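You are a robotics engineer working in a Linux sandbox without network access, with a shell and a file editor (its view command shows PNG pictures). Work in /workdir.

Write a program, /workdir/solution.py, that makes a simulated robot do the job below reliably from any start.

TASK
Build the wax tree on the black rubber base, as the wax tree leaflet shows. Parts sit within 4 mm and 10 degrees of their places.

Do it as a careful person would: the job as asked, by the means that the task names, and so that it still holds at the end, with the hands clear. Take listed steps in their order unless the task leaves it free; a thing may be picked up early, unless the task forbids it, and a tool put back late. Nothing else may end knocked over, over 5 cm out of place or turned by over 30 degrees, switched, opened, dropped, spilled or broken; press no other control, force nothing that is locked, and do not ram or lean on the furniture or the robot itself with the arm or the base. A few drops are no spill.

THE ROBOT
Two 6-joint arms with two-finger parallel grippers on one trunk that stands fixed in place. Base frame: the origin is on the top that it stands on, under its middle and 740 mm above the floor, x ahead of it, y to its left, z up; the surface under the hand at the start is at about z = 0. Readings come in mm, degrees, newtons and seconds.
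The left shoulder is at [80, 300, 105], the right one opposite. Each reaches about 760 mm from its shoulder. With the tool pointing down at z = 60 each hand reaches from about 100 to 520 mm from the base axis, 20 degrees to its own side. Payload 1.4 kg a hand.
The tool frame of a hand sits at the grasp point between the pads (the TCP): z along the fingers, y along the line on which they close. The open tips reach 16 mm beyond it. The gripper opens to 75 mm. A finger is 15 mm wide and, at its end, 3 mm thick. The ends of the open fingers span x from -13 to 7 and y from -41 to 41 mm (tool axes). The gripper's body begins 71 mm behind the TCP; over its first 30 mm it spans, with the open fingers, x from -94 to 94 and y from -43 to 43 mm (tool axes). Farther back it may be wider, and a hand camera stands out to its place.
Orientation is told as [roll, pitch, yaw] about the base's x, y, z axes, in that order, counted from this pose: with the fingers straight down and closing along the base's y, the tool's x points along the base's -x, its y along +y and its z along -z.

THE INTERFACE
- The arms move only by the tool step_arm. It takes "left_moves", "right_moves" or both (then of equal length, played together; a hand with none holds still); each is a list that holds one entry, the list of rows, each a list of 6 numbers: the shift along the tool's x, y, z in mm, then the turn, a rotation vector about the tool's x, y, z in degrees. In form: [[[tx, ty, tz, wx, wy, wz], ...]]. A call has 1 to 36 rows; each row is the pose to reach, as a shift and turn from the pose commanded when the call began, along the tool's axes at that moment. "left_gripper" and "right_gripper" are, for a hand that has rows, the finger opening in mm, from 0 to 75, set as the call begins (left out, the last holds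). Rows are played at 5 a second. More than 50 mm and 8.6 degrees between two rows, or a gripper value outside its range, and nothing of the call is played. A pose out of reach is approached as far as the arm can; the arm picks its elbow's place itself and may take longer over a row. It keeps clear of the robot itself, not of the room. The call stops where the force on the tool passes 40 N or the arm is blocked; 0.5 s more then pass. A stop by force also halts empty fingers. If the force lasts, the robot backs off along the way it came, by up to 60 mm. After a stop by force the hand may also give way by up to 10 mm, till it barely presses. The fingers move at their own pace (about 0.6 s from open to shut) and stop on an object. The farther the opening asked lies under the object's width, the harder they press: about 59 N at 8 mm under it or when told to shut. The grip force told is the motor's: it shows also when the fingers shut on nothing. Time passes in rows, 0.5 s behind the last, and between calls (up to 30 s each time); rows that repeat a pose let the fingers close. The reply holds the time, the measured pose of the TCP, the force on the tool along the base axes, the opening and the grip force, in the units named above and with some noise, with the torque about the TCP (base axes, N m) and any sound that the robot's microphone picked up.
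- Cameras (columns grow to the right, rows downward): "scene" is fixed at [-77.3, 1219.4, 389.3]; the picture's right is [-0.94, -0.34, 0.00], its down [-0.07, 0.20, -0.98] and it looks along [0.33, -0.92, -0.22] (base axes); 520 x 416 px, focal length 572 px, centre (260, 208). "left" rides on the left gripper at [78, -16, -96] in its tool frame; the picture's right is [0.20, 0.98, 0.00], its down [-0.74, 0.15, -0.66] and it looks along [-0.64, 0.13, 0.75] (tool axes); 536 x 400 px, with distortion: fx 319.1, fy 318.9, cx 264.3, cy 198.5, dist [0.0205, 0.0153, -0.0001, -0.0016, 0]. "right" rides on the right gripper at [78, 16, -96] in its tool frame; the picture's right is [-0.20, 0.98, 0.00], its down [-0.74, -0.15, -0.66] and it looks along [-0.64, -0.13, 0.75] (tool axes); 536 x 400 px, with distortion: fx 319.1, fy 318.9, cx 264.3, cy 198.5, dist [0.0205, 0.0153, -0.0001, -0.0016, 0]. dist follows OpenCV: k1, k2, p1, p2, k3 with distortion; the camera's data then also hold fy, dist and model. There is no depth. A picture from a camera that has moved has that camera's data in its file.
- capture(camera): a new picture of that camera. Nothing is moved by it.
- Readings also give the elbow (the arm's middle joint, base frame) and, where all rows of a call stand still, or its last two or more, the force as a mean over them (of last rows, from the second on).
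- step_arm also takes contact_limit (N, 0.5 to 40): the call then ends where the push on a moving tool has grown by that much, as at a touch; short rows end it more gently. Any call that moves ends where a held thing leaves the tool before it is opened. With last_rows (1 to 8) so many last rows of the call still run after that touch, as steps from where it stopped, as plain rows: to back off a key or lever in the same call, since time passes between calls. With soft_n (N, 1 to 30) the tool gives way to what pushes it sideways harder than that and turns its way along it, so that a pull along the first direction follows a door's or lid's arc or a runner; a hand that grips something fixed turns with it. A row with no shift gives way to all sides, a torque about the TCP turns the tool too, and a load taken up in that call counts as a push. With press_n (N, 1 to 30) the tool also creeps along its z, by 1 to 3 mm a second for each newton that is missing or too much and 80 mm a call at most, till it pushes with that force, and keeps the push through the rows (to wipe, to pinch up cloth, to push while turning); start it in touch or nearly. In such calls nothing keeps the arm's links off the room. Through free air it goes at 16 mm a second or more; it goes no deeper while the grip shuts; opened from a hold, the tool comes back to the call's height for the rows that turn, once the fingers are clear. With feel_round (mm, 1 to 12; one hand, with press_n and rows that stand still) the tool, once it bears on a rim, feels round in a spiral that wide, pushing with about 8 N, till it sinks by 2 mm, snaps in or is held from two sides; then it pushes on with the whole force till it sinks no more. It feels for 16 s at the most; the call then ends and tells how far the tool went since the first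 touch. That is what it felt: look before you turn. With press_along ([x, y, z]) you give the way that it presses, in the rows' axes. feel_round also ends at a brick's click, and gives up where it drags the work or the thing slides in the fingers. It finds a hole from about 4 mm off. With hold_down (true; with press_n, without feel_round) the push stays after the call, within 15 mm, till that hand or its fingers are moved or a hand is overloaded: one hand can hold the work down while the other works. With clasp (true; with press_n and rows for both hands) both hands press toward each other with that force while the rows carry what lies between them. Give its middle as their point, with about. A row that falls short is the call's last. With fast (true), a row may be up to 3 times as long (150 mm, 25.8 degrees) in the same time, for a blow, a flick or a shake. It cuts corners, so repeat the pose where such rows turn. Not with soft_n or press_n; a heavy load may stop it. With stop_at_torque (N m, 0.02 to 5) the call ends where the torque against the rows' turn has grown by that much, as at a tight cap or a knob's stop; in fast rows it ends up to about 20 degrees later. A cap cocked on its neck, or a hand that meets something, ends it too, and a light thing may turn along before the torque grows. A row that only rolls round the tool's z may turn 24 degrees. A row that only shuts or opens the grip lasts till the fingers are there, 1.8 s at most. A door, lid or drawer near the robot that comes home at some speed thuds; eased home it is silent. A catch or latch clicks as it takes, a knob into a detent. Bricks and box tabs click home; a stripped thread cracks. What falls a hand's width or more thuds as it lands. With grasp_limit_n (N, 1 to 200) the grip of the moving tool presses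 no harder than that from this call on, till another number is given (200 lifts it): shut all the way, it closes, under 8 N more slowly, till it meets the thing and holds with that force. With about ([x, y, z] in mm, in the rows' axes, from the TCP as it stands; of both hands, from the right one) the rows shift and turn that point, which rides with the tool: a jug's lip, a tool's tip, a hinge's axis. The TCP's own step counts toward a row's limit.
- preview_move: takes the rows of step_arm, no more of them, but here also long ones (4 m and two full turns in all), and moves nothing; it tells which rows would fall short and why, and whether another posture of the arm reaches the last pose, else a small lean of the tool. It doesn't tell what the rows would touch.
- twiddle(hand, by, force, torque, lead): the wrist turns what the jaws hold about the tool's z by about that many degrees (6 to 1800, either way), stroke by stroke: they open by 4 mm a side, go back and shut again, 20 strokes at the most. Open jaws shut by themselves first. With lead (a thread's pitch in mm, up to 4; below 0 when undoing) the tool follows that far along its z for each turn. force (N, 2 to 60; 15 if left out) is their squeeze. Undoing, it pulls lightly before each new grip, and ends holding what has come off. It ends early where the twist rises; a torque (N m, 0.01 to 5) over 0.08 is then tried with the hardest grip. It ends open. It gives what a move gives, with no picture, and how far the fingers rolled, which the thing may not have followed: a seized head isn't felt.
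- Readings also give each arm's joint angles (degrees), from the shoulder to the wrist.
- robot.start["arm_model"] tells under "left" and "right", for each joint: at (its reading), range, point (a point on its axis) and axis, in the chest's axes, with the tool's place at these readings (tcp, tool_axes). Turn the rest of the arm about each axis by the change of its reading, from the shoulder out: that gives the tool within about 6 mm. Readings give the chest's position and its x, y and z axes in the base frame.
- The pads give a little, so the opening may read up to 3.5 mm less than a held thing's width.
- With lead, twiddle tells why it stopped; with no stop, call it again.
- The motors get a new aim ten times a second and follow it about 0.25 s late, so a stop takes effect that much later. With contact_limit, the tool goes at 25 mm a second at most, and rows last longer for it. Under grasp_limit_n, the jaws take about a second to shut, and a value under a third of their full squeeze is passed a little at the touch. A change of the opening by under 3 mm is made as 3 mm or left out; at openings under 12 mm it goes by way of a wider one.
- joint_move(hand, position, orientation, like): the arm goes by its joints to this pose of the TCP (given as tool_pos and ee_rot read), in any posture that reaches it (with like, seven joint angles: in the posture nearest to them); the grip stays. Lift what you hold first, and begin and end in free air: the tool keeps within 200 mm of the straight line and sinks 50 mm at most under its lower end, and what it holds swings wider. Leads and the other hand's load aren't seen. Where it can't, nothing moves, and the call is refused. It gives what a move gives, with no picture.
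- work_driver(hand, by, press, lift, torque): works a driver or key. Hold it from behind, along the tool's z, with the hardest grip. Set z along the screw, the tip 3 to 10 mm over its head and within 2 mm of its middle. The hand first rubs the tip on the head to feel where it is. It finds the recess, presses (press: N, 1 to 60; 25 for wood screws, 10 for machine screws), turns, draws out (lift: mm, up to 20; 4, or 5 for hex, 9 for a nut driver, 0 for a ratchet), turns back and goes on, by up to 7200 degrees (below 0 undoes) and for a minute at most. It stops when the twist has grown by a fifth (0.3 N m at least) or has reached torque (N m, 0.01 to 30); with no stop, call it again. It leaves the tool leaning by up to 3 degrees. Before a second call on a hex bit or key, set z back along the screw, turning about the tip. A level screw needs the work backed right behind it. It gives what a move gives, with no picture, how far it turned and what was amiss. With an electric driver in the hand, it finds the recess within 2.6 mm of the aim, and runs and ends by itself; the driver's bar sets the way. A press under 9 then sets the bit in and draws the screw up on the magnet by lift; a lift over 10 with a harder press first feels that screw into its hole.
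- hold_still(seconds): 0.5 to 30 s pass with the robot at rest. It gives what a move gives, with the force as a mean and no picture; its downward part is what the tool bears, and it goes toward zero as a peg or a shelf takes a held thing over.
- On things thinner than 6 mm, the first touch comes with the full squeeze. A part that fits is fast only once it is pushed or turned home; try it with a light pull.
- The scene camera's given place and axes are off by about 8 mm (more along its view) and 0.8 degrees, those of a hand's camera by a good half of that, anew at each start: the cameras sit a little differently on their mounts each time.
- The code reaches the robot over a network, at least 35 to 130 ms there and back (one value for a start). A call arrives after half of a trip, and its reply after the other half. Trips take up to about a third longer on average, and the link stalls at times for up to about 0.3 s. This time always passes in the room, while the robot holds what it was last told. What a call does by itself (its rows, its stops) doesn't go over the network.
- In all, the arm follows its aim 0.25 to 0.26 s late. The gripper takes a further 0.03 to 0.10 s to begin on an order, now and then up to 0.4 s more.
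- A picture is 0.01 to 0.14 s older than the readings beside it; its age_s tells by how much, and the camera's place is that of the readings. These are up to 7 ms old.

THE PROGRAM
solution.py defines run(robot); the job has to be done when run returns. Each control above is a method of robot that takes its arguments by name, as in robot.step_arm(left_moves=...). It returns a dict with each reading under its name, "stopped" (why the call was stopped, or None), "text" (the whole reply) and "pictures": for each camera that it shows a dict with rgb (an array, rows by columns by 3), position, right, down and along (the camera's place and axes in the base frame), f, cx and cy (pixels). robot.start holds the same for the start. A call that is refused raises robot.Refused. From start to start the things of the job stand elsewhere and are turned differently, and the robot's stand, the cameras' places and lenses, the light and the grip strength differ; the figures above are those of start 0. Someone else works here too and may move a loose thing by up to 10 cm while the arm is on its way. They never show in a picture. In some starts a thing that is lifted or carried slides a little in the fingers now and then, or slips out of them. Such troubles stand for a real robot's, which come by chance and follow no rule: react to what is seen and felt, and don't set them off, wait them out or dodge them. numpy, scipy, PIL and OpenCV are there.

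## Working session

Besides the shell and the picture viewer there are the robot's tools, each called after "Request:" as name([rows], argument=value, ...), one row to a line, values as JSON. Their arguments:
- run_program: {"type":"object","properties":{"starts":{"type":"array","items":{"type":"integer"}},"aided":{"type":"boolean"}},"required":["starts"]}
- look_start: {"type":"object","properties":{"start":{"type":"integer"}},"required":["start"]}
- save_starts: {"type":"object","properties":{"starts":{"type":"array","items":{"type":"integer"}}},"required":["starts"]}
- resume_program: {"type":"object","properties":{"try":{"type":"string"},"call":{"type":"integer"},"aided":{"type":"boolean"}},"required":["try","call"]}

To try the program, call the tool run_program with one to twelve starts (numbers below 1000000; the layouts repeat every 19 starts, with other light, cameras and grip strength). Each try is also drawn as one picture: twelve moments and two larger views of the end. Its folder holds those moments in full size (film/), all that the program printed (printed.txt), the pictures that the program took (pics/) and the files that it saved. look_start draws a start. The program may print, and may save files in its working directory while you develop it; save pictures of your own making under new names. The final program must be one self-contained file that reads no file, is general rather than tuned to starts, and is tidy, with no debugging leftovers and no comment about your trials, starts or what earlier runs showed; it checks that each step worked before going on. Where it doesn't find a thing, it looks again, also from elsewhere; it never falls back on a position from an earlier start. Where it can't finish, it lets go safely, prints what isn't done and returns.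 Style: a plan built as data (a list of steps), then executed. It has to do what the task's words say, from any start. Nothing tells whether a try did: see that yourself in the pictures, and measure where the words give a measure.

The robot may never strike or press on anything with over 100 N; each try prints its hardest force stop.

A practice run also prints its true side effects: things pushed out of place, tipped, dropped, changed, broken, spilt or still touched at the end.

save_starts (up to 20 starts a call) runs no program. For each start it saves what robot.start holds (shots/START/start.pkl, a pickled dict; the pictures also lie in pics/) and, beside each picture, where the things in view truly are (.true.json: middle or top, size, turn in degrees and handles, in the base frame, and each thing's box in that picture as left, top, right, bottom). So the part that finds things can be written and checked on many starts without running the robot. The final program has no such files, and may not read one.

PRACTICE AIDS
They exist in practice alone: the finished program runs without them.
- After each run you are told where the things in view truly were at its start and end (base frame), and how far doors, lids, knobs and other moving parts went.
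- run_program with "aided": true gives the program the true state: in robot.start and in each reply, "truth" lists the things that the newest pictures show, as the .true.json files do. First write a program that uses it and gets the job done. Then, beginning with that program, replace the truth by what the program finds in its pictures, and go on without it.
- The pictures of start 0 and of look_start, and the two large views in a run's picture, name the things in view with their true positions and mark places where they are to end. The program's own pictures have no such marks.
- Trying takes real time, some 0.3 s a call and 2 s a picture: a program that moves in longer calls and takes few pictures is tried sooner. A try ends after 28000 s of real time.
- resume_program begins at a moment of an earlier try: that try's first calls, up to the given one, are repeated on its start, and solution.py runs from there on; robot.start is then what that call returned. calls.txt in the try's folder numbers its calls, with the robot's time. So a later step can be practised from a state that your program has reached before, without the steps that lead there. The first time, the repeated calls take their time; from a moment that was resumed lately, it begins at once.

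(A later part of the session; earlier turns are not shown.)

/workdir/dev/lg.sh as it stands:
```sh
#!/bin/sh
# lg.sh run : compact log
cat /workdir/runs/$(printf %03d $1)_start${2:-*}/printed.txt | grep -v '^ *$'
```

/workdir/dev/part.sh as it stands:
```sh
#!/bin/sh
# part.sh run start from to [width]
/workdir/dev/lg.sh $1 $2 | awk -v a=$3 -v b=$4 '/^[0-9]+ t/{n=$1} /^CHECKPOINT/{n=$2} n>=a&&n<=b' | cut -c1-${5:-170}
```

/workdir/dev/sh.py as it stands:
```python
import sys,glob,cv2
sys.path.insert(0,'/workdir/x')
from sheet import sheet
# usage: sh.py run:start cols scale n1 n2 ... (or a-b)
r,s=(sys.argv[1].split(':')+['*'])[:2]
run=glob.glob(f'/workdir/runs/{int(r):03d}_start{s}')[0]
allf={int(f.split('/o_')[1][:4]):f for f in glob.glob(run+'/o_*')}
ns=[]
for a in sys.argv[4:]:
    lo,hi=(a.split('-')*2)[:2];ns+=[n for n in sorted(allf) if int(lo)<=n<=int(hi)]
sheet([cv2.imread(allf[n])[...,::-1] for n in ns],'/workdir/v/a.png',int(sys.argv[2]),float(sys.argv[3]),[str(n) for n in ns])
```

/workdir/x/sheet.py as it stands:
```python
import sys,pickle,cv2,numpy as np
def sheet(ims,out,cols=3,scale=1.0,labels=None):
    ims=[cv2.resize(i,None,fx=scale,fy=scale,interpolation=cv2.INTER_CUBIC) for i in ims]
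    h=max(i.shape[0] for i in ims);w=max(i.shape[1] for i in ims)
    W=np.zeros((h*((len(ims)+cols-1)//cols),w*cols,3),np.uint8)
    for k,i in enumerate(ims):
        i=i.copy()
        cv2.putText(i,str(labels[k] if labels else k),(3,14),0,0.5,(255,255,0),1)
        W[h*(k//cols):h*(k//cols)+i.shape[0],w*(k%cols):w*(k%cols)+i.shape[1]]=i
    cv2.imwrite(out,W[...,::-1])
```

```bash
cd /workdir && sh dev/part.sh 83 167 464 476 200; sh dev/part.sh 83 160 312 364 150 | grep -v "^[0-9]* t" ; cd dev; OMP_NUM_THREADS=1 python sh.py 83:167 2 0.8 465-474
```

```text
464 t619.9 look r ri0.77/119/5 ba1.00/56/0 wh1.00/54/1 st0.92/79/2 ri0.96/56/2 ri1.00/29/1 dr1.00/18/1 ri0.97/32/1 dr1.00/14/1
CHECKPOINT 464
TREE bu -0/0 | wh +1/0 | ri +1/1 +5/8 +5/8 +3/7
choose cost 20  11.2 s
PICK 464 right ring(323.2,-72.5,41.2 y115 l7.9 e14 m0) width 6 tilt 10
      glide right [34. 17. 80. 83. -2. 96.] err [ 0.14 -0.03 -0.37  0.27 -0.27  0.04] [325. -73. 144.] F [1.1 0.8 0.4]
466 t634.2 look r wh0.94/127/2 ba1.00/74/2 ri0.94/66/2 ri1.00/48/1 ri1.00/53/4 ri0.98/61/3 st0.92/62/1 le1.00/71/2 cr1.00/43/2 cr0.88/26/2 cr0.96/28/1 cr0.87/31/1 cr0.90/30/1
      glide right [34. 19. 86. 78. -2. 96.] err [ 0.16 -0.28  0.25  0.15 -0.16  0.01] [324. -74. 110.] F [-1.3 -1.2 -1.4]
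468 t636.3 look r wh0.98/154/0 ba1.00/68/1 ri0.96/72/2 ri0.96/56/4 ri0.87/53/6 ri0.99/86/2 st0.97/64/1 le1.00/40/0 cr0.98/47/3 cr0.97/37/2 cr0.94/31/1 cr0.97/34/2
      glide right [34. 19. 92. 71. -2. 96.] err [ 0.24 -0.71 -1.31  2.86  0.34 -0.04] [319. -75.  91.] F [1.5 1.1 7.6]
470 t638.3 look r 0.82/171/1338 wh0.82/171/19 ba1.00/82/15 1.00/73/361 1.00/73/34 ri1.00/73/10 0.96/81/349 0.96/81/49 ri0.96/81/14 0.98/46/279 0.98/46/45 ri0.98/46/16 0.98/62/355 0.98/62/59 ri0.98/62/
      error [ 14.21   0.42 -13.55  -3.64 -11.81   0.29]
   !! moved 471 rubber sprue base [361. -64.  13.] [363. -63.  13.]
      nudge [ 1.82 -0.69  2.69 -3.31 -4.    1.83] got [ 1.88 -1.85  3.07 -3.38 -3.75  1.96]
472 t640.2 look r whMISS ba0.98/87/13 riMISS riMISS riMISS 0.96/72/58 st0.96/72/1 le0.79/34/22 cr0.92/39/21 cr0.91/34/9 cr0.94/36/17 cr0.97/35/13
      error [14.75  1.28 -8.46 -1.54 -5.27 -0.06]
      nudge [ 1.35  1.95  0.   -1.11 -3.56  1.06] got [ 1.48  1.67 -0.06 -1.51 -3.44  1.12]
474 t642.7 look r ba0.97/93/5 riMISS riMISS riMISS riMISS st1.00/74/4 le0.85/39/7 cr0.94/36/11 cr1.00/38/4 whMISS
Trying again: the ring is not where it should be.
476 t644.5 look l dr1.00/19/1
      glide right [38. 18. 84. 79. -9. 99.] err [-0.01  0.37  0.48 -0.41 -0.02 -0.01] [326. -72. 115.] F [ 0.9  0.1 -0.3]
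CHECKPOINT 312
TREE bu -0/0 | wh -0/0 | ri +5/4 +1/1
choose cost 74 relay 15.7 s
PICK 312 left ring(390.1,-35.0,9.9 y-27 l89.8 e2 m0) width 15.035226422200026 tilt 77
      glide left [-33.  39.  66.  73. -14. -93.] err [-0.02 -0.29  0.32 -0.13 -0.04 -0.  ] [389.  -6.  84.] F [-0.5  0.2  0.5]
      glide left [-33.  39.  72.  67. -14. -92.] err [-0.04  0.12 -0.19  0.19  0.19 -0.  ] [390.  -4.  51.] F [ 0.9 -0.2  0.9]
      glide left [-33.  40.  77.  61. -15. -92.] err [-0.1   0.27 -0.26 -0.05  0.22 -0.28] [391.  -5.  21.] F [ 1.9 -0.7 -0.1]
      grip (0,) 7.6 38.4
      glide left [-33.  39.  67.  72. -14. -93.] err [ 0.04  0.03  0.5  -0.24  0.    0.1 ] [390.  -5.  74.] F [ 0.9 -0.4 -0.8]
in hand [  3.34  -1.7    4.87 -20.29  -1.86  19.52]
Trying again: the ring sits badly in the hand.
      grip (0,) 7.6 38.8
CHECKPOINT 327
TREE bu -0/0 | wh -0/0 | ri +5/4 +1/1
      glide left [ -9. -36. 148.   5. -11.   9.] err [ 0.25  0.05  0.1  -0.94 -0.08  0.03] [358. 232. 133.] F [-0.2  0.1 -0.3]
      in seat [-1.82 -0.5  55.9   0.6   4.5  -0.29] sd [0.68 0.19 0.16] on [371.02 258.74  37.91  -0.1   -0.06 -43.88]
      glide right [-30. -43. 110.  84.  -0.   0.] err [-0.33 -0.29  0.02 -0.31 -0.03 -0.21] [ 164. -368.  223.] F [ 0.2  1.9 -0.6]
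      glide right [ -0. -43. 110.  83.   0.  -1.] err [ 0.23  0.02  0.24 -0.16  0.75 -0.49] [ 185. -300.  220.] F [-0.3  0.3 -1.4]
      glide right [ 45. -28. 110.  84.   1.   1.] err [ 0.14 -0.02  0.08  0.22  0.31  0.48] [ 159. -190.  190.] F [-0.4 -0.8  0.7]
      glide right [ 46.  10.  99.  35.  19. -24.] err [ 0.32  0.08 -0.03  0.03 -0.28  0.16] [321.  38. 130.] F [-1.  -0.5 -1. ]
      in seat [-1.71 -0.57 55.68  0.66  5.17 -0.32] sd [0.55 0.15 0.14] on [371.09 259.07  37.94  -0.09  -0.09 -43.82]
      in seat [-1.65 -0.52 55.65  0.61  5.13 -0.34] sd [0.54 0.15 0.13] on [371.17 259.23  37.95  -0.12  -0.1  -43.8 ]
      glide left [ -9. -30. 152.  -2. -10.   9.] err [-0.03  0.12  0.01 -0.44  0.17  0.02] [361. 231.  93.] F [-0.3 -0.2 -1.2]
      in seat [-2.91 -1.09 15.95 -0.2   2.16  0.09] sd [0.42 0.09 0.1 ] on [371.12 259.17  37.95  -0.09  -0.04 -43.76]
      in seat [-2.91 -1.09 15.94 -0.22  2.16  0.09] sd [0.42 0.09 0.1 ] on [371.12 259.27  37.96  -0.11  -0.04 -43.75]
      error [-6.74 -3.71 -2.67 -0.1   0.49 -0.07]
      nudge [ 0.    0.48 -0.    0.44  0.   -0.94] got [ 0.07  0.83  0.05  0.31 -0.   -1.11]
      in seat [-0.64  0.19 10.39  0.79  1.32  0.67] sd [0.37 0.08 0.1 ] on [371.13 259.22  37.94  -0.12  -0.02 -43.73]
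      in seat [-0.63  0.19 10.39  0.78  1.32  0.66] sd [0.37 0.08 0.1 ] on [371.14 259.29  37.94  -0.13  -0.02 -43.72]
      error [-0.63  0.79  1.06  0.68  0.57 -0.47]
      nudge [ 0.   -0.31  0.    0.    0.    0.12] got [ 0.   -0.1  -0.02 -0.01 -0.02  0.19]
      in seat [-0.74 -0.12 10.91  0.56  1.7   0.5 ] sd [0.34 0.07 0.09] on [371.13 259.28  37.94  -0.14  -0.   -43.7 ]
      in seat [-0.74 -0.11 10.9   0.55  1.7   0.5 ] sd [0.34 0.07 0.09] on [371.13 259.31  37.94  -0.16  -0.   -43.69]
      error [-0.8  -0.45  0.71  0.54  0.8  -0.36]
      nudge [ 0.   -0.21  0.    0.    0.   -0.13] got [ 0.2  -0.48  0.03  0.02 -0.03  0.  ]
      in seat [-0.96 -0.05 13.2   0.63  2.51  0.49] sd [0.32 0.07 0.09] on [371.12 259.31  37.93  -0.15   0.02 -43.68]
      in seat [-0.96 -0.05 13.2   0.62  2.52  0.49] sd [0.32 0.07 0.09] on [371.12 259.32  37.93  -0.16   0.02 -43.68]
      error [-0.05 -0.37 -0.83  0.63  1.08 -0.35]
      nudge [0.   0.24 0.   0.   0.   0.  ] got [ 0.01  0.06 -0.01 -0.01  0.02  0.  ]
      in seat [-1.03 -0.07 13.2   0.65  2.82  0.54] sd [0.3  0.07 0.09] on [371.12 259.33  37.92  -0.16   0.04 -43.67]
      in seat [-1.04 -0.07 13.19  0.64  2.82  0.54] sd [0.3  0.07 0.09] on [371.12 259.33  37.92  -0.17   0.04 -43.67]
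      error [-0.26 -0.44 -0.84  0.67  1.31 -0.38]
      nudge [ 0.    0.24  0.    0.    0.   -0.09] got [-0.03  0.22 -0.02 -0.01 -0.01 -0.19]
      in seat [-0.81  0.04 12.16  0.75  2.73  0.65] sd [0.29 0.07 0.08] on [371.12 259.33  37.92  -0.17   0.05 -43.66]
      in seat [-0.81  0.04 12.15  0.75  2.73  0.65] sd [0.29 0.07 0.08] on [371.12 259.35  37.93  -0.18   0.05 -43.66]
      error [ 0.05  0.01 -0.15  0.77  1.38 -0.46]
      nudge [0.   1.43 0.   0.   0.   0.  ] got [-0.02  1.29  0.02  0.02 -0.   -0.  ]
      SINK 7.4 [-0.02  1.29  0.02  0.02 -0.   -0.  ] F [-0.4  0.1 -0.2]
      in seat [ 0.72 -0.01  5.14  0.72  1.6   0.54] sd [0.57 0.13 0.16] on [371.03 259.35  37.86  -0.23   0.13 -43.6 ]
      in seat [0.77 0.   5.12 0.68 1.59 0.55] sd [0.56 0.13 0.16] on [371.12 259.36  37.9   -0.28   0.12 -43.62]
      grip (np.float64(10.899999999999999),) 10.7 0.0
      grip (np.float64(19.6),) 19.6 0.1
      in seat [ 0.77  0.01 -0.25  0.69  1.61  0.56] sd [0.65 0.38 2.01] on [371.06 259.4   37.84  -0.4    0.23 -44.3 ]
      in seat [ 0.77  0.01 -0.24  0.69  1.61  0.56] sd [0.64 0.37 2.01] on [371.05 259.39  37.88  -0.37   0.13 -44.27]
      glide left [ -9. -32. 142.  11. -10.   8.] err [-0.04  0.12  0.22  0.03 -0.06  0.09] [359. 231. 131.] F [-0.7 -0.8  0.1]
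      in seat [ 0.78  0.01 -0.22  0.7   1.61  0.55] sd [0.65 0.37 2.01] on [371.22 259.39  38.01  -0.36   0.2  -44.42]
      in seat [ 0.78  0.02 -0.22  0.7   1.61  0.55] sd [0.65 0.37 2.01] on [371.11 259.41  38.03  -0.3    0.06 -44.37]
Trying again: the ring is not where it should be.
```

View /workdir/v/a.png

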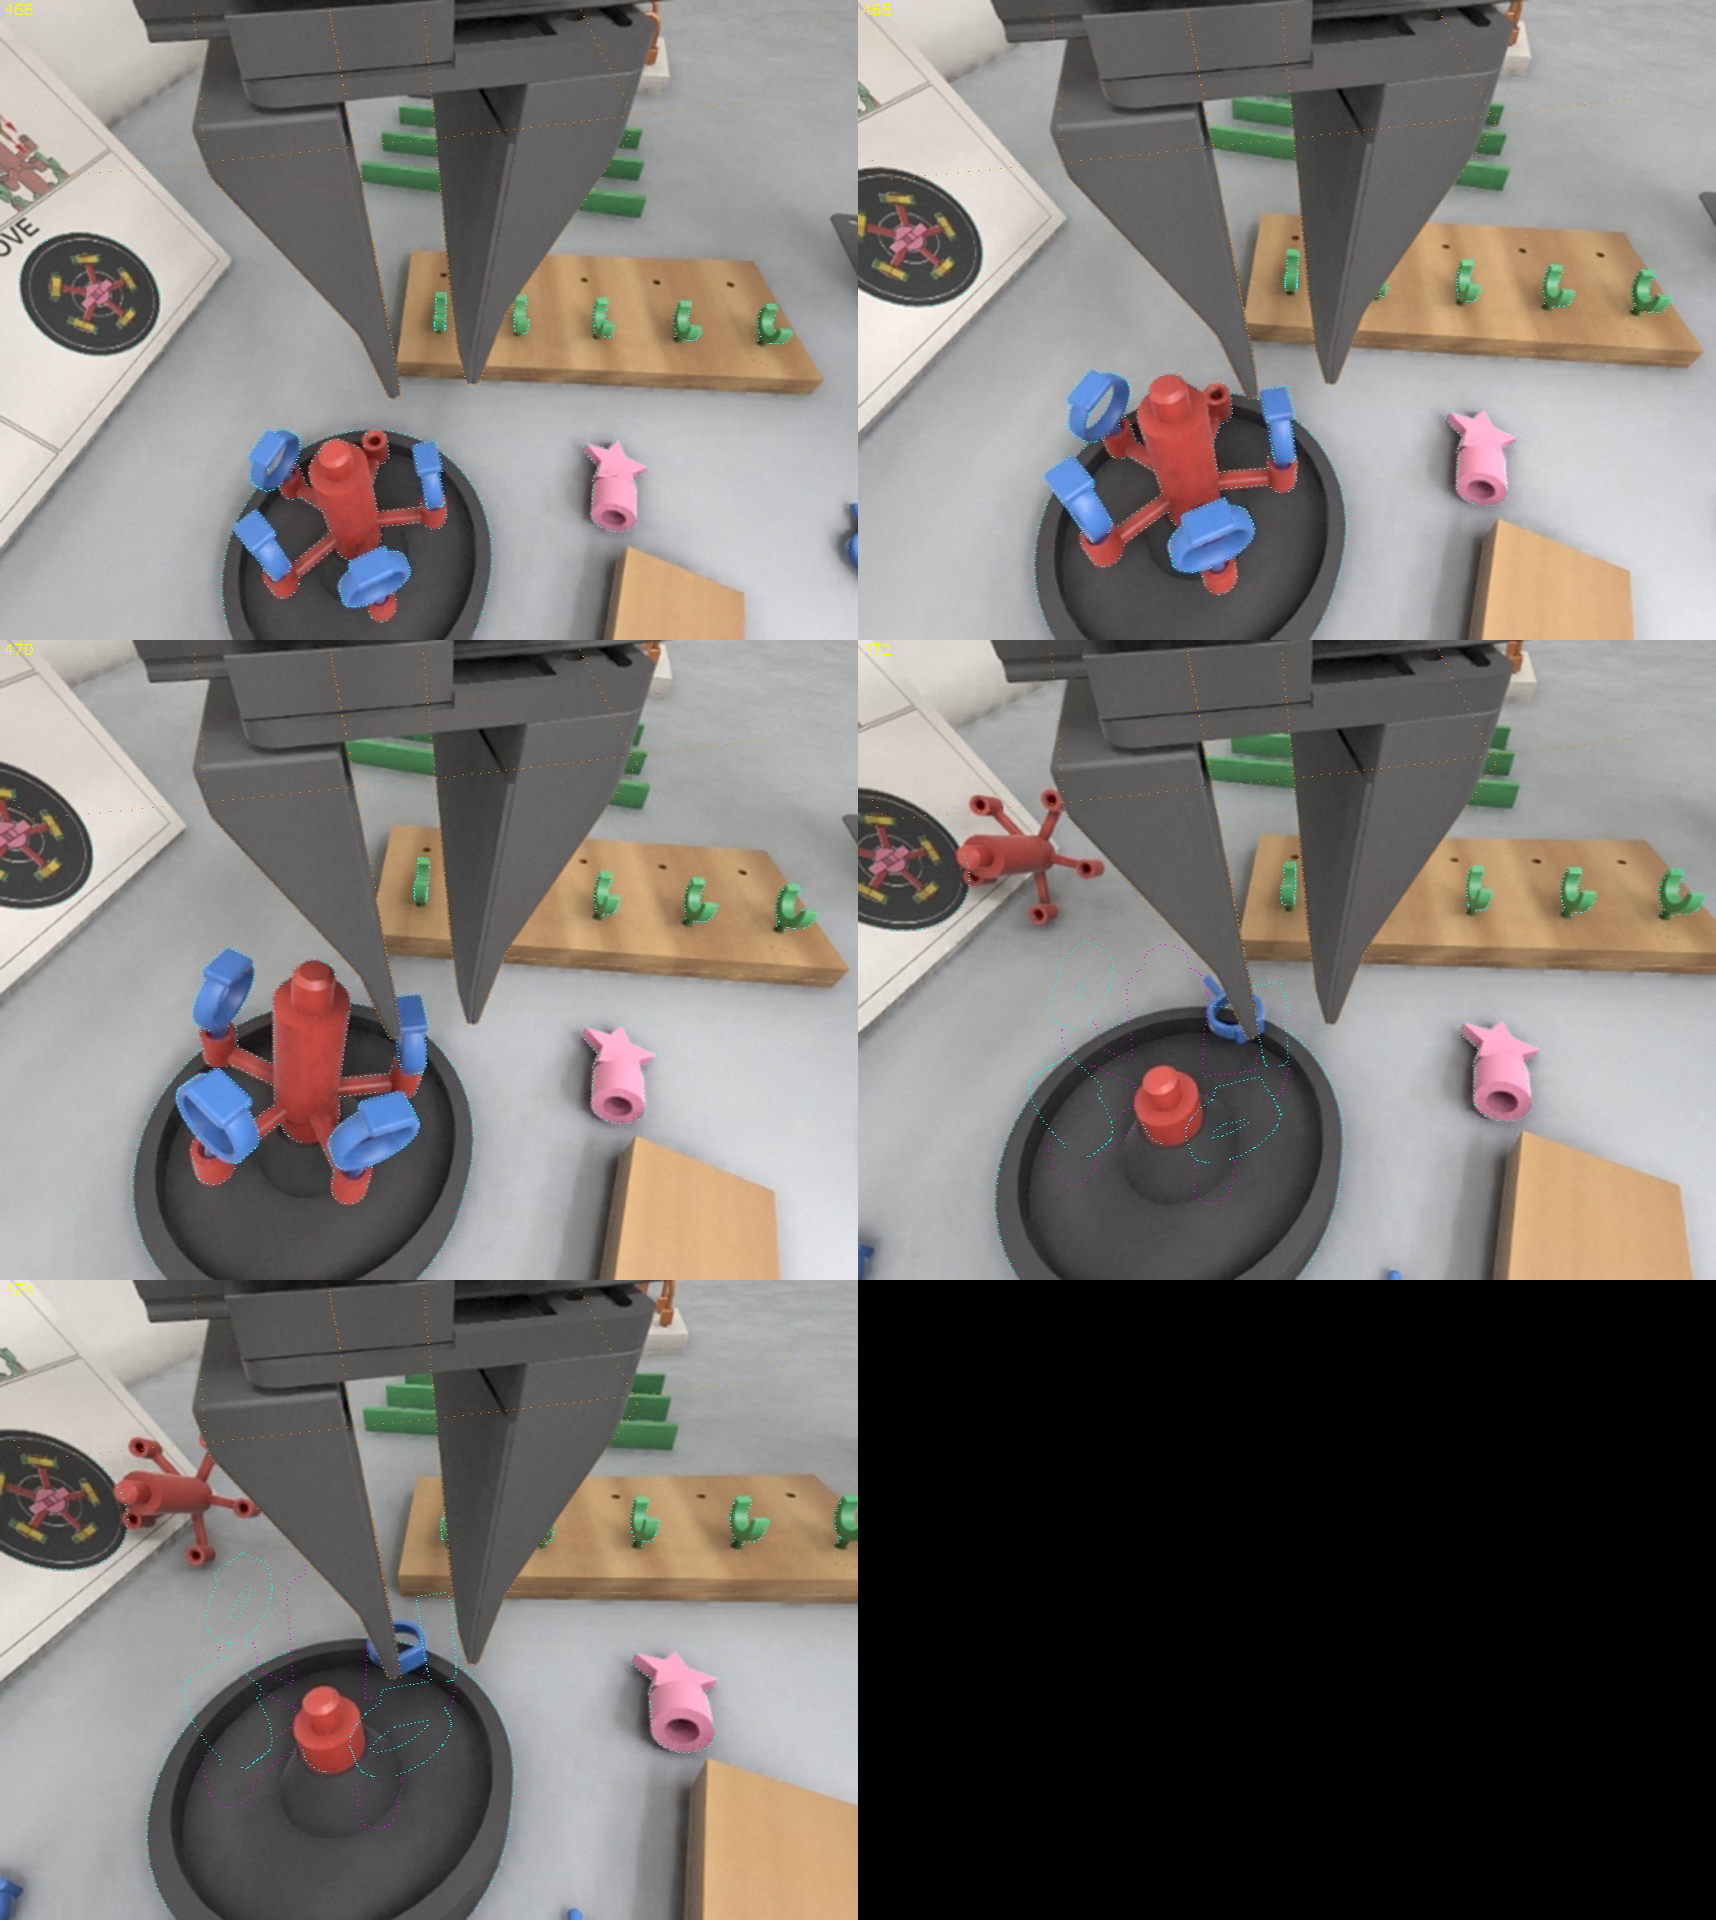

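```bash
cd /workdir; sh dev/part.sh 83 160 316 360 400 | grep "^[0-9]* t" | sed -E 's/^([0-9]+) t[0-9.]+ look (.).*(ri\*[^ ]*).*/\1 \2 \3/' | cut -c1-60 | tr '\n' ';'; sed -n 108,171p src/b_shapes.py; cd dev; OMP_NUM_THREADS=1 python sh.py 83:160 2 0.8 318 322 336 337 355 356
```

```text
316 t416.5 look l ri0.95/85/4 cr1.00/46/1 cr1.00/34/2;318 t419.6 look l ri0.89/99/4 cr1.00/48/1;320 l ri*0.91/64/10~5;322 l ri*0.87/68/11;325 l ri*0.90/71/2~6;327 t426.7 look r ;329 l ri*0.92/72/5;334 l ri*0.92/71/3;335 t445.8 look r cr1.00/32/1 cr0.93/14/2 ba1.00/59/1 wh0.86;337 l ri*0.89/70/3;338 t447.9 look r cr0.97/31/1 cr1.00/14/1 ba1.00/59/0 wh0.84;340 l ri*0.94/70/2;341 t449.8 look r cr1.00/33/2 cr1.00/14/1 ba1.00/58/0 wh0.77;343 l ri*0.92/70/3;344 t451.0 look r cr0.97/33/1 cr1.00/14/1 ba1.00/58/0 wh0.81;346 l ri*0.91/68/4;347 t452.3 look r cr0.97/33/1 ba1.00/58/0 wh0.79/55/2 le1.00;349 l ri*0.90/71/3;350 t453.6 look r cr1.00/33/1 cr1.00/14/1 ba1.00/59/0 wh0.79;352 l ri*0.94/72/3;353 t454.9 look r cr0.97/34/2 cr1.00/14/1 ba1.00/59/0 wh0.81;355 l ri*0.92/60/2;356 t456.8 look r cr0.97/34/1 cr1.00/14/1 ba1.00/58/0 wh0.78;359 t459.7 look l ba1.00/66/1 wh0.94/192/1 ri0.99/79/2 bu1.0;360 t459.7 look r cr1.00/34/1 cr0.93/14/1 ba1.00/58/1 wh0.77;    return lathe([(5, top - 12), (5, top - 1.5), (3.7, top)])


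def stem(top):
    return lathe([(1.5, 0), (2.05, 0.7), (2.05, top)], 12)


def wheel_pieces():
    cup = lathe([(5, 0), (5, 12.4)], 16) + CUP_CIRCLE * Y
    spoke = carry(turn(-90 * X), lathe([(2.75, 7), (2.75, 28)], 12)) + 3 * Z
    return [lathe([(9.5, 0), (9.5, 46)], 28), peg(57)] + [carry(T, piece) for T in SPOKES for piece in (cup, spoke)]


def ring_pieces():
    angles = np.linspace(0, 360, 21)
    head = bevelled(grid((-5.56, 5.56), (34.94, 37.56)), grid((-5.15, 5.15), (35.35, 37.15)), 4.18, 0.41)
    return [stem(15.8), head] + band(arc(11.05, 25.84, angles), arc(8.73, 25.84, angles), 3.02, 0.69)


def crescent_pieces():
    span = np.linspace(-1, 1, 13)
    return [stem(15.7)] + band(arc(11.51, 26.2, 110.9 * span), arc(7.49, 27.56, 102.5 * span), 2.91, 0.31)


def drop_pieces():
    side = [(6.79, 18.4), (8.6, 24.52), (7.15, 27.83)]
    polygon = np.array([(0, 14.17), (0, 37.74)] + side + [(-x, z) for x, z in side])
    return [stem(16.2), bevelled(polygon, polygon - 0.5 * unit(polygon - [0, 24]), 2.93, 0.5)]


def star_pieces():
    rays = [slab(np.r_[arc(16.6, 30.1, [a]), arc(7.5, 30.1, [a - 36, a + 36, a + 180])], 2.9) for a in range(180, 540, 72)]
    return [lathe([(9.5, 0), (9.5, 15.2)], 28), lathe([(4, 14), (4, 30)], 12)] + rays


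def mirrored(balls):
    return np.array([(side * x, 0, z, radius) for x, z, radius in balls for side in ((-1, 1) if x else (0,))], float)


def pattern(colour, pieces, balls, face_height, widest_height, width):
    grips = [Grip(face_height, 6, (0, 180), 0), Grip(widest_height, width, (90, 270), 25)]
    return Kind(colour, Shape(pieces), mirrored(balls + [(0, 3, 3), (0, 10, 4)]), 180, 5, [ON_FACE, ON_EDGE], grips, 9)


KINDS = {
    'base': Kind('black', Shape([lathe([(55.2, 0), (55.2, 18)], 64), lathe([(14, 17), (9, 26)])]),
                 np.array([(0, 0, 15, 12)] + [(x, y, 7, 13) for x, y in arc(45, 0, range(0, 360, 24))]), 0, 0, [], [], 0),
    'leaflet': Kind('black', Shape([carry(SHEET, lathe([(34.5, 0), (34.5, 0.1)], 48))]),
                    np.c_[np.vstack(np.linspace(SHEET_CORNERS[:3], SHEET_CORNERS[1:], 9)), [8] * 27], 360, 0, [], [], 0),
    'button': Kind('red', Shape([lathe([(3.8, 0), (4.95, 1.4), (4.95, 19)]), lathe([(9.5, 18), (9.5, 30)], 28), peg(41)]),
                   mirrored([(0, 6, 6.5), (0, 24, 11), (0, 36, 6)]), 0, 0, [(90, 0)],
                   [Grip(25, 19, ALL_ROUND, 0), Grip(32, 19, ALL_ROUND, 8)], 18),
    'wheel': Kind('red', Shape(wheel_pieces()),
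                  np.array([(0, 0, z, 10.5) for z in (9, 19, 29, 40)] + [(0, 0, 52, 6)]
                           + [(*carry(T, CUP_CIRCLE * Y + 6 * Z), 7.5) for T in SPOKES]), 72, 0, [(120, 0)],
                  [Grip(34, 19, ALL_ROUND, 0), Grip(44, 19, ALL_ROUND, 5)], 11),
    'star': Kind('pink', Shape(star_pieces()), mirrored([(0, 8, 11), (6, 22, 7), (9, 33, 7), (0, 41, 6)]), 180, 0,
                 [(90, 0), (97, 35), (97, -35)],
                 [Grip(29, 7, (0, 180), 0), Grip(9, 19, (-22, 22, 158, 202), 8), Grip(33, 30, (90, 270), 20)], 11),
    'ring': pattern('blue', ring_pieces(), [(5.5, 21, 6), (5.5, 32, 6)], 28, 25.8, 22),
    'crescent': pattern('green', crescent_pieces(), [(8, 26, 5), (4, 19, 5)], 21.5, 26, 23),
    'drop': pattern('yellow', drop_pieces(), [(4, 23, 5.5), (0, 32, 5.5)], 25, 24.5, 17),
}
BOARD = Shape([grid((-15, 15), (-15, 15), (0, 15.5))])  # the bit of its board round a pattern's stem
```

View /workdir/v/a.png

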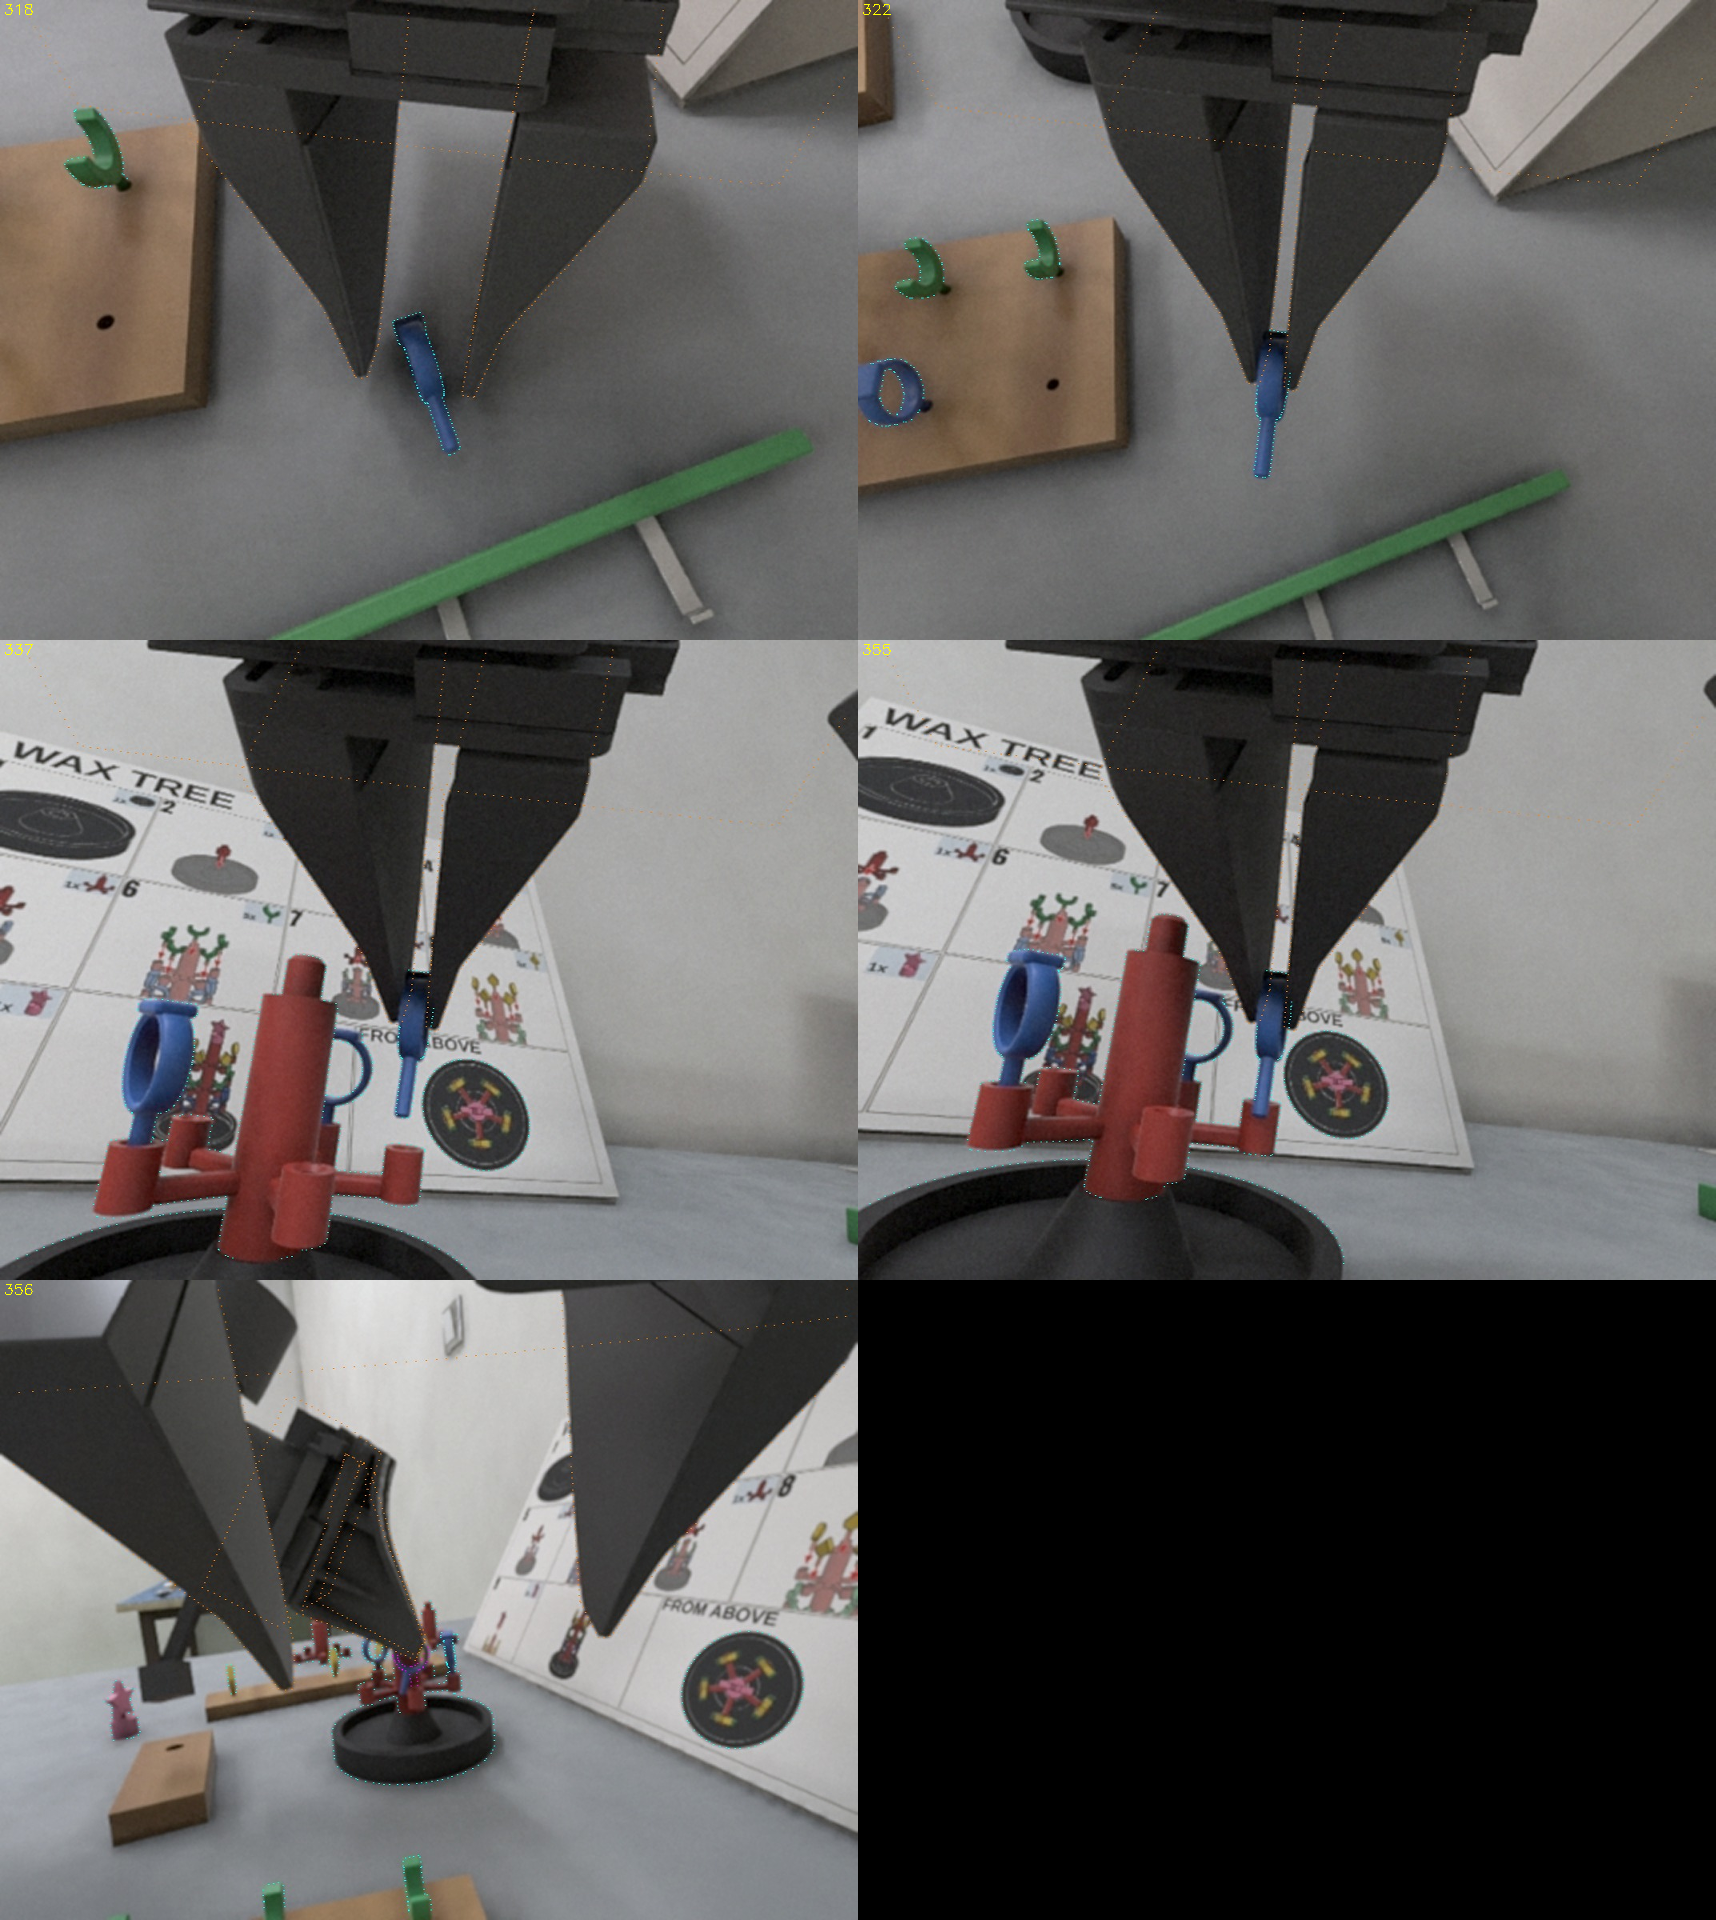

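```bash
cd /workdir; sed -n 52,334p src/g_world.py; sh dev/part.sh 83 160 334 339 400 | grep "^[0-9]* t"
```

```text
    def oriented(self, arm):
        """Whether an arm knows its place well enough not to take a pattern for its neighbour."""
        return arm is self.arms[0] or len(self.bearings) > 2

    def loose(self, name):
        """The things of a name that lie on their own and were seen there from two places."""
        return [thing for thing in self.things if thing.name == name and not thing.parent and thing.proven]

    def borne(self, thing):
        return [other for other in self.things if thing in other.stack()[1:]]

    def load(self, arm):
        return [thing for thing in self.things if arm.held in thing.stack()]

    @staticmethod
    def slide(thing, sigmas):
        """The covariance for a held thing that shifts and turns between the pads, along the tool's axes."""
        effect = adjoint(inv(thing.pose) @ shift(PINCH))
        return effect @ variance(sigmas) @ effect.T

    def jolt(self, thing):
        """The covariance for how a thing may have moved on its own, if it is not where it was."""
        if isinstance(thing.parent, Tool):
            return self.slide(thing, self.SLIDE)
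        if thing.parent:
            return variance(self.WOBBLE)
        steady = not thing.kind.foot and not slanted(thing.pose)
        return level_variance(thing.pose, self.SHOVE) + (not steady) * variance(self.WOBBLE)

    def forget(self, thing):
        for each in [each for each in self.things if thing in each.stack()]:
            self.losses += [each.middle()] * each.proven
            self.things.remove(each)
            self.belief.remove(each)

    def solids(self, arm):
        """The solids of the hands, and of each thing that may be in view, in the frame of an arm's camera."""
        back = inv(arm.camera.place())

        def in_view(solid):
            middle = carry(solid.pose, solid.shape.middle)
            return (np.abs(middle[:2]) < middle[2] * arm.lens.centre / arm.lens.focal + 1.3 * solid.shape.radius).all()

        hands = [solid._replace(pose=back @ solid.pose) for each in self.arms for solid in each.solids()]
        things = {thing: Solid(thing.kind.colour, thing.kind.shape, back @ thing.place()) for thing in self.things}
        return list(filter(in_view, hands)), {thing: solid for thing, solid in things.items() if in_view(solid)}

    def capture(self, arm):
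        return Picture(self.robot.capture(camera=arm.side)['pictures'][arm.side])

    def learn(self, rates, fit, floor):
        """The measurement that a fit amounts to, where it is no better than a floor; and how surprising it is."""
        strength, axes = np.linalg.eigh(fit.information)
        axes, strength = axes[:, strength > 1e-3].T, strength[strength > 1e-3]
        sensitivity, surprise = axes @ rates, axes @ fit.pull / strength
        noise = np.diag(1 / strength) + axes @ floor @ axes.T
        oddness = surprise @ np.linalg.solve(sensitivity @ self.belief.spread @ sensitivity.T + noise, surprise)
        return (sensitivity, surprise, noise), oddness

    def find_fingers(self, picture, arm):
        """Finds how a camera sits on its hand from the outline of the fingers."""
        pieces = [shape.points[piece] + side * arm.opening / 2 * Y for side, shape in FINGERS.items() for piece in shape.pieces]
        pose, rates = arm.tool.seen_from(arm.camera)
        roots = Solid('black', Shape([grid((-90, 5), (-80, 80), (-42, -100))]), pose)
        fit = picture.fit(Solid('black', Shape(pieces), pose), rates @ self.belief.spread @ rates.T, [roots], True)
        if fit and fit.share > 0.72:
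            self.belief.measure(*self.learn(rates, fit, variance([0.3] * 3 + [0.25] * 3))[0])
            arm.finger_fits += 1

    def look(self, arm, explore=False, steady=()):
        """Takes a picture and brings the belief up to date; the steady things have just been seen by the other camera.
        Tells for the things that it could judge whether they are there."""
        picture = self.capture(arm)
        if arm.finger_fits < 3 and arm.opening > 70:
            self.find_fingers(picture, arm)
        eye, oriented = arm.camera.place()[:3, 3], self.oriented(arm)
        ranges = {thing: norm(thing.middle() - eye) for thing in self.solids(arm)[1] if oriented or not thing.kind.foot}
        near = sorted((thing for thing in ranges if ranges[thing] < 450), key=ranges.get)[:None if explore else 16]
        near.sort(key=lambda thing: (not thing.proven, len(thing.misses), ranges[thing] / thing.kind.shape.radius ** 0.5))
        verdicts = {}
        for thing in near:
            movable = list(itertools.takewhile(lambda each: each not in steady and not verdicts.get(each), thing.stack()))
            verdict = self.track(picture, arm, thing, movable, any(verdicts.values()))
            if verdict is not None:
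                verdicts[thing] = verdict
                self.judge(thing, verdict, eye)
            if verdict and not oriented:
                thing.note(self.bearings, eye)
        for older, thing in itertools.combinations(list(self.things), 2):
            double = thing.kind.colour == older.kind.colour and not thing.proven and not older.misses
            if double and norm(thing.middle() - older.middle()) < 0.7 * older.kind.shape.radius:
                self.forget(thing)
        if oriented:
            self.ground.note(picture, arm.camera.place(), self.known(picture, arm))
        if oriented and explore:
            self.discover(picture, arm)
            self.follow_base(picture, arm)
        return verdicts

    def known(self, picture, arm, but=None):
        """The pixels that the hands and the known things cover, but for the things of one name."""
        hands, things = self.solids(arm)
        return grown(picture.paint(hands + [solid for thing, solid in things.items() if not thing.misses and thing.name != but]), 2)

    def judge(self, thing, seen, eye):
        """Notes whether a thing was seen. One that is missed from several sides is gone, unless what bears it has moved."""
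        if seen:
            thing.misses.clear()
            thing.note(thing.sights, eye)
            thing.lie_flat()
        elif not any(below.misses for below in thing.stack()[1:]):
            thing.note(thing.misses, eye)
            if (len(thing.misses) > thing.proven + bool(thing.parent)
                    and not self.borne(thing) and not isinstance(thing.parent, Tool)):
                self.forget(thing)

    def follow_base(self, picture, arm):
        """If the base has turned up elsewhere, moves the tree there."""
        bases = self.loose('base')
        if len(bases) < 2 or not bases[0].misses:
            return
        old, new = bases[0], bases[-1]
        new.pose = shift(new.pose[:3, 3] - old.pose[:3, 3]) @ old.pose
        for thing in sorted(self.borne(old), key=lambda thing: len(thing.stack())):
            thing.sights, thing.misses = [], []
            thing.loosen(self.jolt(thing) if thing.kind.foot else variance([0, 0, 0, 0, 0, 4]))
            if thing.parent is old:
                thing.parent = new
            elif not thing.kind.foot:
                self.turn_tier(picture, arm, thing)
        self.forget(old)

    def turn_tier(self, picture, arm, wheel):
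        """Turns a wheel with its patterns till their colours agree with a picture."""
        tier = [wheel] + [thing for thing in self.things if thing.parent is wheel and thing.kind.foot]

        def agreement(yaw):
            pose = inv(arm.camera.place()) @ wheel.place() @ turn(yaw * Z) @ inv(wheel.place())
            solids = [Solid(thing.kind.colour, thing.kind.shape, pose @ thing.place()) for thing in tier]
            return sum(cv2.mean(picture.likeness[solid.colour], picture.paint([solid]))[0] for solid in solids) - abs(yaw) / 3000

        wheel.pose = wheel.pose @ turn(max(range(-180, 180, 4), key=agreement) * Z)

    def hiding(self, arm, thing):
        """The solids that may hide some of a thing."""
        hands, things = self.solids(arm)
        solids = hands + [solid for other, solid in things.items() if other is not thing]
        place = thing.place()
        if thing.kind.foot and place[2, 3] < self.BOARD_TOP and not fallen(place):
            solids.append(Solid('wood', BOARD, inv(arm.camera.place()) @ shift(place[:3, 3] * [1, 1, 0])))
        return solids

    def track(self, picture, arm, thing, movable, anchored):
        """Fits a thing that may have moved with some of its stack. Gives whether it is there, or None if the picture
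        cannot tell. Unless the picture is anchored by other things, the arm may be off as well."""
        kind = thing.kind
        pose, rates = thing.seen_from(arm.camera)
        solid, others = Solid(kind.colour, kind.shape, pose), self.hiding(arm, thing)
        watched = thing is arm.mate.held  # the camera that rides with it misjudges its distance alike each time
        doubt = watched * shift_variance(0.006 * arm.mate.camera.seen_from(thing)[0][:3, 3])
        spread, sight = rates @ self.belief.spread @ rates.T + doubt, inv(pose)[:3, 3]
        scale = picture.focal[0] / norm(sight)
        fit = picture.fit(solid, spread, others, search=scale * (np.diag(spread) @ [1, 1, 1, 0.3, 0.3, 0]) ** 0.5 > 3)
        if fit is None or fit.count < max(0.45 * scale * kind.shape.radius, 14) and not watched:
            return None
        plain = fit.count > 1.2 * scale * kind.shape.radius and scale > 0.9
        jolts = {each: self.jolt(each) for each in movable} or ({thing: 30 * doubt} if watched and plain else {})
        if fit.share < 0.8:
            wide = 3 * spread + sum(rates[:, each.rows] @ jolt @ rates[:, each.rows].T for each, jolt in jolts.items())
            second = picture.fit(solid, wide, others, search=True)
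            if second and second.share > max(0.5 + fit.share / 2, 0.78) and second.count > (0.5 if watched else 0.7) * fit.count:
                fit = second
            elif fit.share < 0.62 and plain and movable and self.respin(picture, thing, solid, wide, others):
                return self.track(picture, arm, thing, [], anchored)
        if fit.share < (0.62 if thing.proven else 0.75):
            low = fallen(thing.place()) and thing.middle()[2] < self.BOARD_TOP  # a board may hide it
            return False if plain and fit.share + fit.merged + low * fit.wooden < 0.5 else None
        if fit.merged > self.LONE and not thing.parent and (thing.misses or not thing.checked):
            return None
        floor = variance([0.05, 0.05, 0.05, 0.25, 0.25, 0.4 if kind.period else 1000]) + shift_variance(0.002 * sight)
        thing.loosen(doubt)
        for boldness in 0.3, 1, 4:
            measurement, oddness = self.learn(rates, fit, floor)
            if oddness < 25:
                break
            if anchored and not jolts:
                return None
            for each, jolt in jolts.items():
                each.loosen(boldness * jolt)
            if not anchored:
                arm.tool.doubt()
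            if not thing.proven:
                thing.sights.clear()
        self.belief.measure(*measurement)
        return True

    def respin(self, picture, thing, solid, spread, others):
        """Tries whether a part on the tree has spun in its seat, and if so turns it."""
        stride = thing.kind.period // 6 * isinstance(thing.parent, Thing)
        spin = variance([0, 0, 0, 3, 3, stride / 2])
        fits = [picture.fit(solid._replace(pose=solid.pose @ turn(k * stride * Z)), spread + spin, others, search=True)
                for k in range(-2, 4) if stride]
        best = max((fit for fit in fits if fit and fit.share > 0.85 and fit.count > 20),
                   key=lambda fit: fit.count * fit.share ** 4, default=None)
        if best:
            thing.pose = thing.pose @ turn(six_of(inv(solid.pose) @ best.pose)[3:])
            thing.loosen(spin + self.jolt(thing))
        return bool(best)

    def discover(self, picture, arm):
        """Tries to explain each patch of colour that no known thing accounts for. Wax may lie in front of the base."""
        for_black, for_wax = 1 - self.known(picture, arm), 1 - self.known(picture, arm, but='base')
        for colour, mask in picture.masks.items():
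            free = for_black if colour == 'black' else for_wax
            mask = cv2.morphologyEx(mask, cv2.MORPH_CLOSE, np.ones((9, 9))) if colour == 'black' else mask
            patches = cv2.morphologyEx(mask.astype(np.uint8) * free, cv2.MORPH_OPEN,
                                       np.ones((9, 9) if colour == 'black' else (1, 1)))
            boxes = cv2.connectedComponentsWithStats(patches)[2][1:]
            for box in sorted(boxes[boxes[:, 4] > 70].tolist(), key=lambda box: -box[4])[:8]:
                for score, name, pose in self.guesses(picture, arm, colour, (mask - 0.5) * free, box)[:2]:
                    if score > 0.5 and self.admit(picture, arm, name, pose, slanted(pose)):
                        break

    def resting_poses(self, kind):
        """The ways in which a kind stands or lies, and after a fall leans or stands on its head, each at many headings."""
        yield [shift(kind.foot * Z) @ turn(yaw * Z) for yaw in range(0, kind.period % 360 or 1, 12)]
        leaning = [ON_HEAD, *itertools.product((60, 90, 120) if kind.foot else (20, 60, 90, 120), range(0, kind.period or 1, 45))]
        for tilt, roll in {*kind.lying, *(leaning if self.losses and kind.lying else ())}:
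            pose = tipped(tilt, roll)
            pose[2, 3] = -carry(pose, kind.shape.points)[:, 2].min()
            yield [turn(yaw * Z) @ pose for yaw in range(0, 360, 15)]

    def guesses(self, picture, arm, colour, evidence, box):
        """For each way of resting, the pose that best explains a patch, as (score, name, pose). The likeliest comes first;
        as long as nothing has been lost, things are likely to stand."""
        camera, found = arm.camera.place(), []

        def put(pose, shape, pixel):
            middle, ray = carry(pose, shape.middle), camera[:3, :3] @ picture.ray(pixel)
            reach = np.clip((middle[2] - camera[2, 3]) / min(ray[2], -0.01), 60, 480)
            return shift((camera[:3, 3] + reach * ray - middle) * [1, 1, 0]) @ pose

        def slid(pose, shape):
            solid = Solid(colour, shape, inv(camera) @ pose)
            score, move = picture.match(solid, evidence, box)
            return score, put(pose, shape, picture.pixels(carry(solid.pose, shape.middle)) + move)

        centre = np.array(box[:2]) + np.array(box[2:4]) / 2
        if -430 * unit(camera[:3, :3] @ picture.ray(centre))[2] < camera[2, 3] - 30:
            return found
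        for name, kind in KINDS.items():
            for poses in self.resting_poses(kind) if kind.colour == colour else ():
                score, pose = max((slid(put(pose, kind.shape, centre), kind.shape) for pose in poses), key=lambda pair: pair[0])
                if score > 0.3:
                    score, pose = slid(pose, kind.shape)
                    found.append((score - 0.05 * slanted(pose), name, pose))
        return sorted(found, key=lambda guess: 0.2 * slanted(guess[2]) * (not self.losses) - guess[0])

    def admit(self, picture, arm, name, pose, rough):
        """Adds a thing if its outline fits near a guessed pose. After a rough guess, it starts over from that fit."""
        kind, camera = KINDS[name], arm.camera.place()
        resting = [9, 14, 14] if slanted(pose) else [0.15, 0.3, 0.3]
        thing = Thing(self.belief, name, pose, level_variance(pose, [4, 4, *resting, 10]))
        self.things.append(thing)
        seen, rates = thing.seen_from(arm.camera)
        sight, others = inv(seen)[:3, 3], self.hiding(arm, thing)
        sight = sight / (pose[2, :3] @ sight)
        height = pose[2, :3] @ (rates @ self.belief.spread @ rates.T)[:3, :3] @ pose[2, :3]
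        spread = level_variance(pose, [2, 2, 0.1, resting[1] + 1, resting[2] + 1, 10]) + height * shift_variance(sight)
        fit = picture.fit(Solid(kind.colour, kind.shape, seen), spread, others, search=True)
        size = picture.focal[0] * kind.shape.radius / norm(pose[:3, 3] - camera[:3, 3])
        sure = fit and fit.share > 0.9 and not slanted(pose)  # an upright pattern shows little outline from above
        fewest = max(0.6 * size, 14) if sure else 1.1 * size
        if fit is None or rough or fit.share < 0.75 or fit.count < fewest or fit.merged > self.LONE:
            self.forget(thing)
            return bool(fit and rough) and self.admit(picture, arm, name, camera @ fit.pose, False)
        thing.loosen(level_variance(pose, [60, 60, 0, 0, 0, 20]))
        angle = 5 if slanted(pose) else 1
        floor = variance([0.3, 0.3, 0.3, angle, angle, 1 + angle if kind.period else 1000]) + shift_variance(2 * sight)
        self.belief.measure(*self.learn(rates, fit, floor)[0])
        thing.note(thing.sights, camera[:3, 3])
        return True
334 t445.8 look l wh1.00/64/22 ri0.93/30/2 ri*0.92/71/3 ri1.00/57/17 1.00/68/25 le1.00/68/6
335 t445.8 look r cr1.00/32/1 cr0.93/14/2 ba1.00/59/1 wh0.86/72/2 le1.00/67/18 riMISS ri1.00/45/1 ri0.79/40/2
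337 t447.9 look l wh0.98/212/2 ri0.89/84/3 ri0.97/59/4 le1.00/74/1 ri*0.89/70/3
338 t447.9 look r cr0.97/31/1 cr1.00/14/1 ba1.00/59/0 wh0.84/58/2 le1.00/67/1 riMISS ri0.98/47/1 ri0.80/40/2
```

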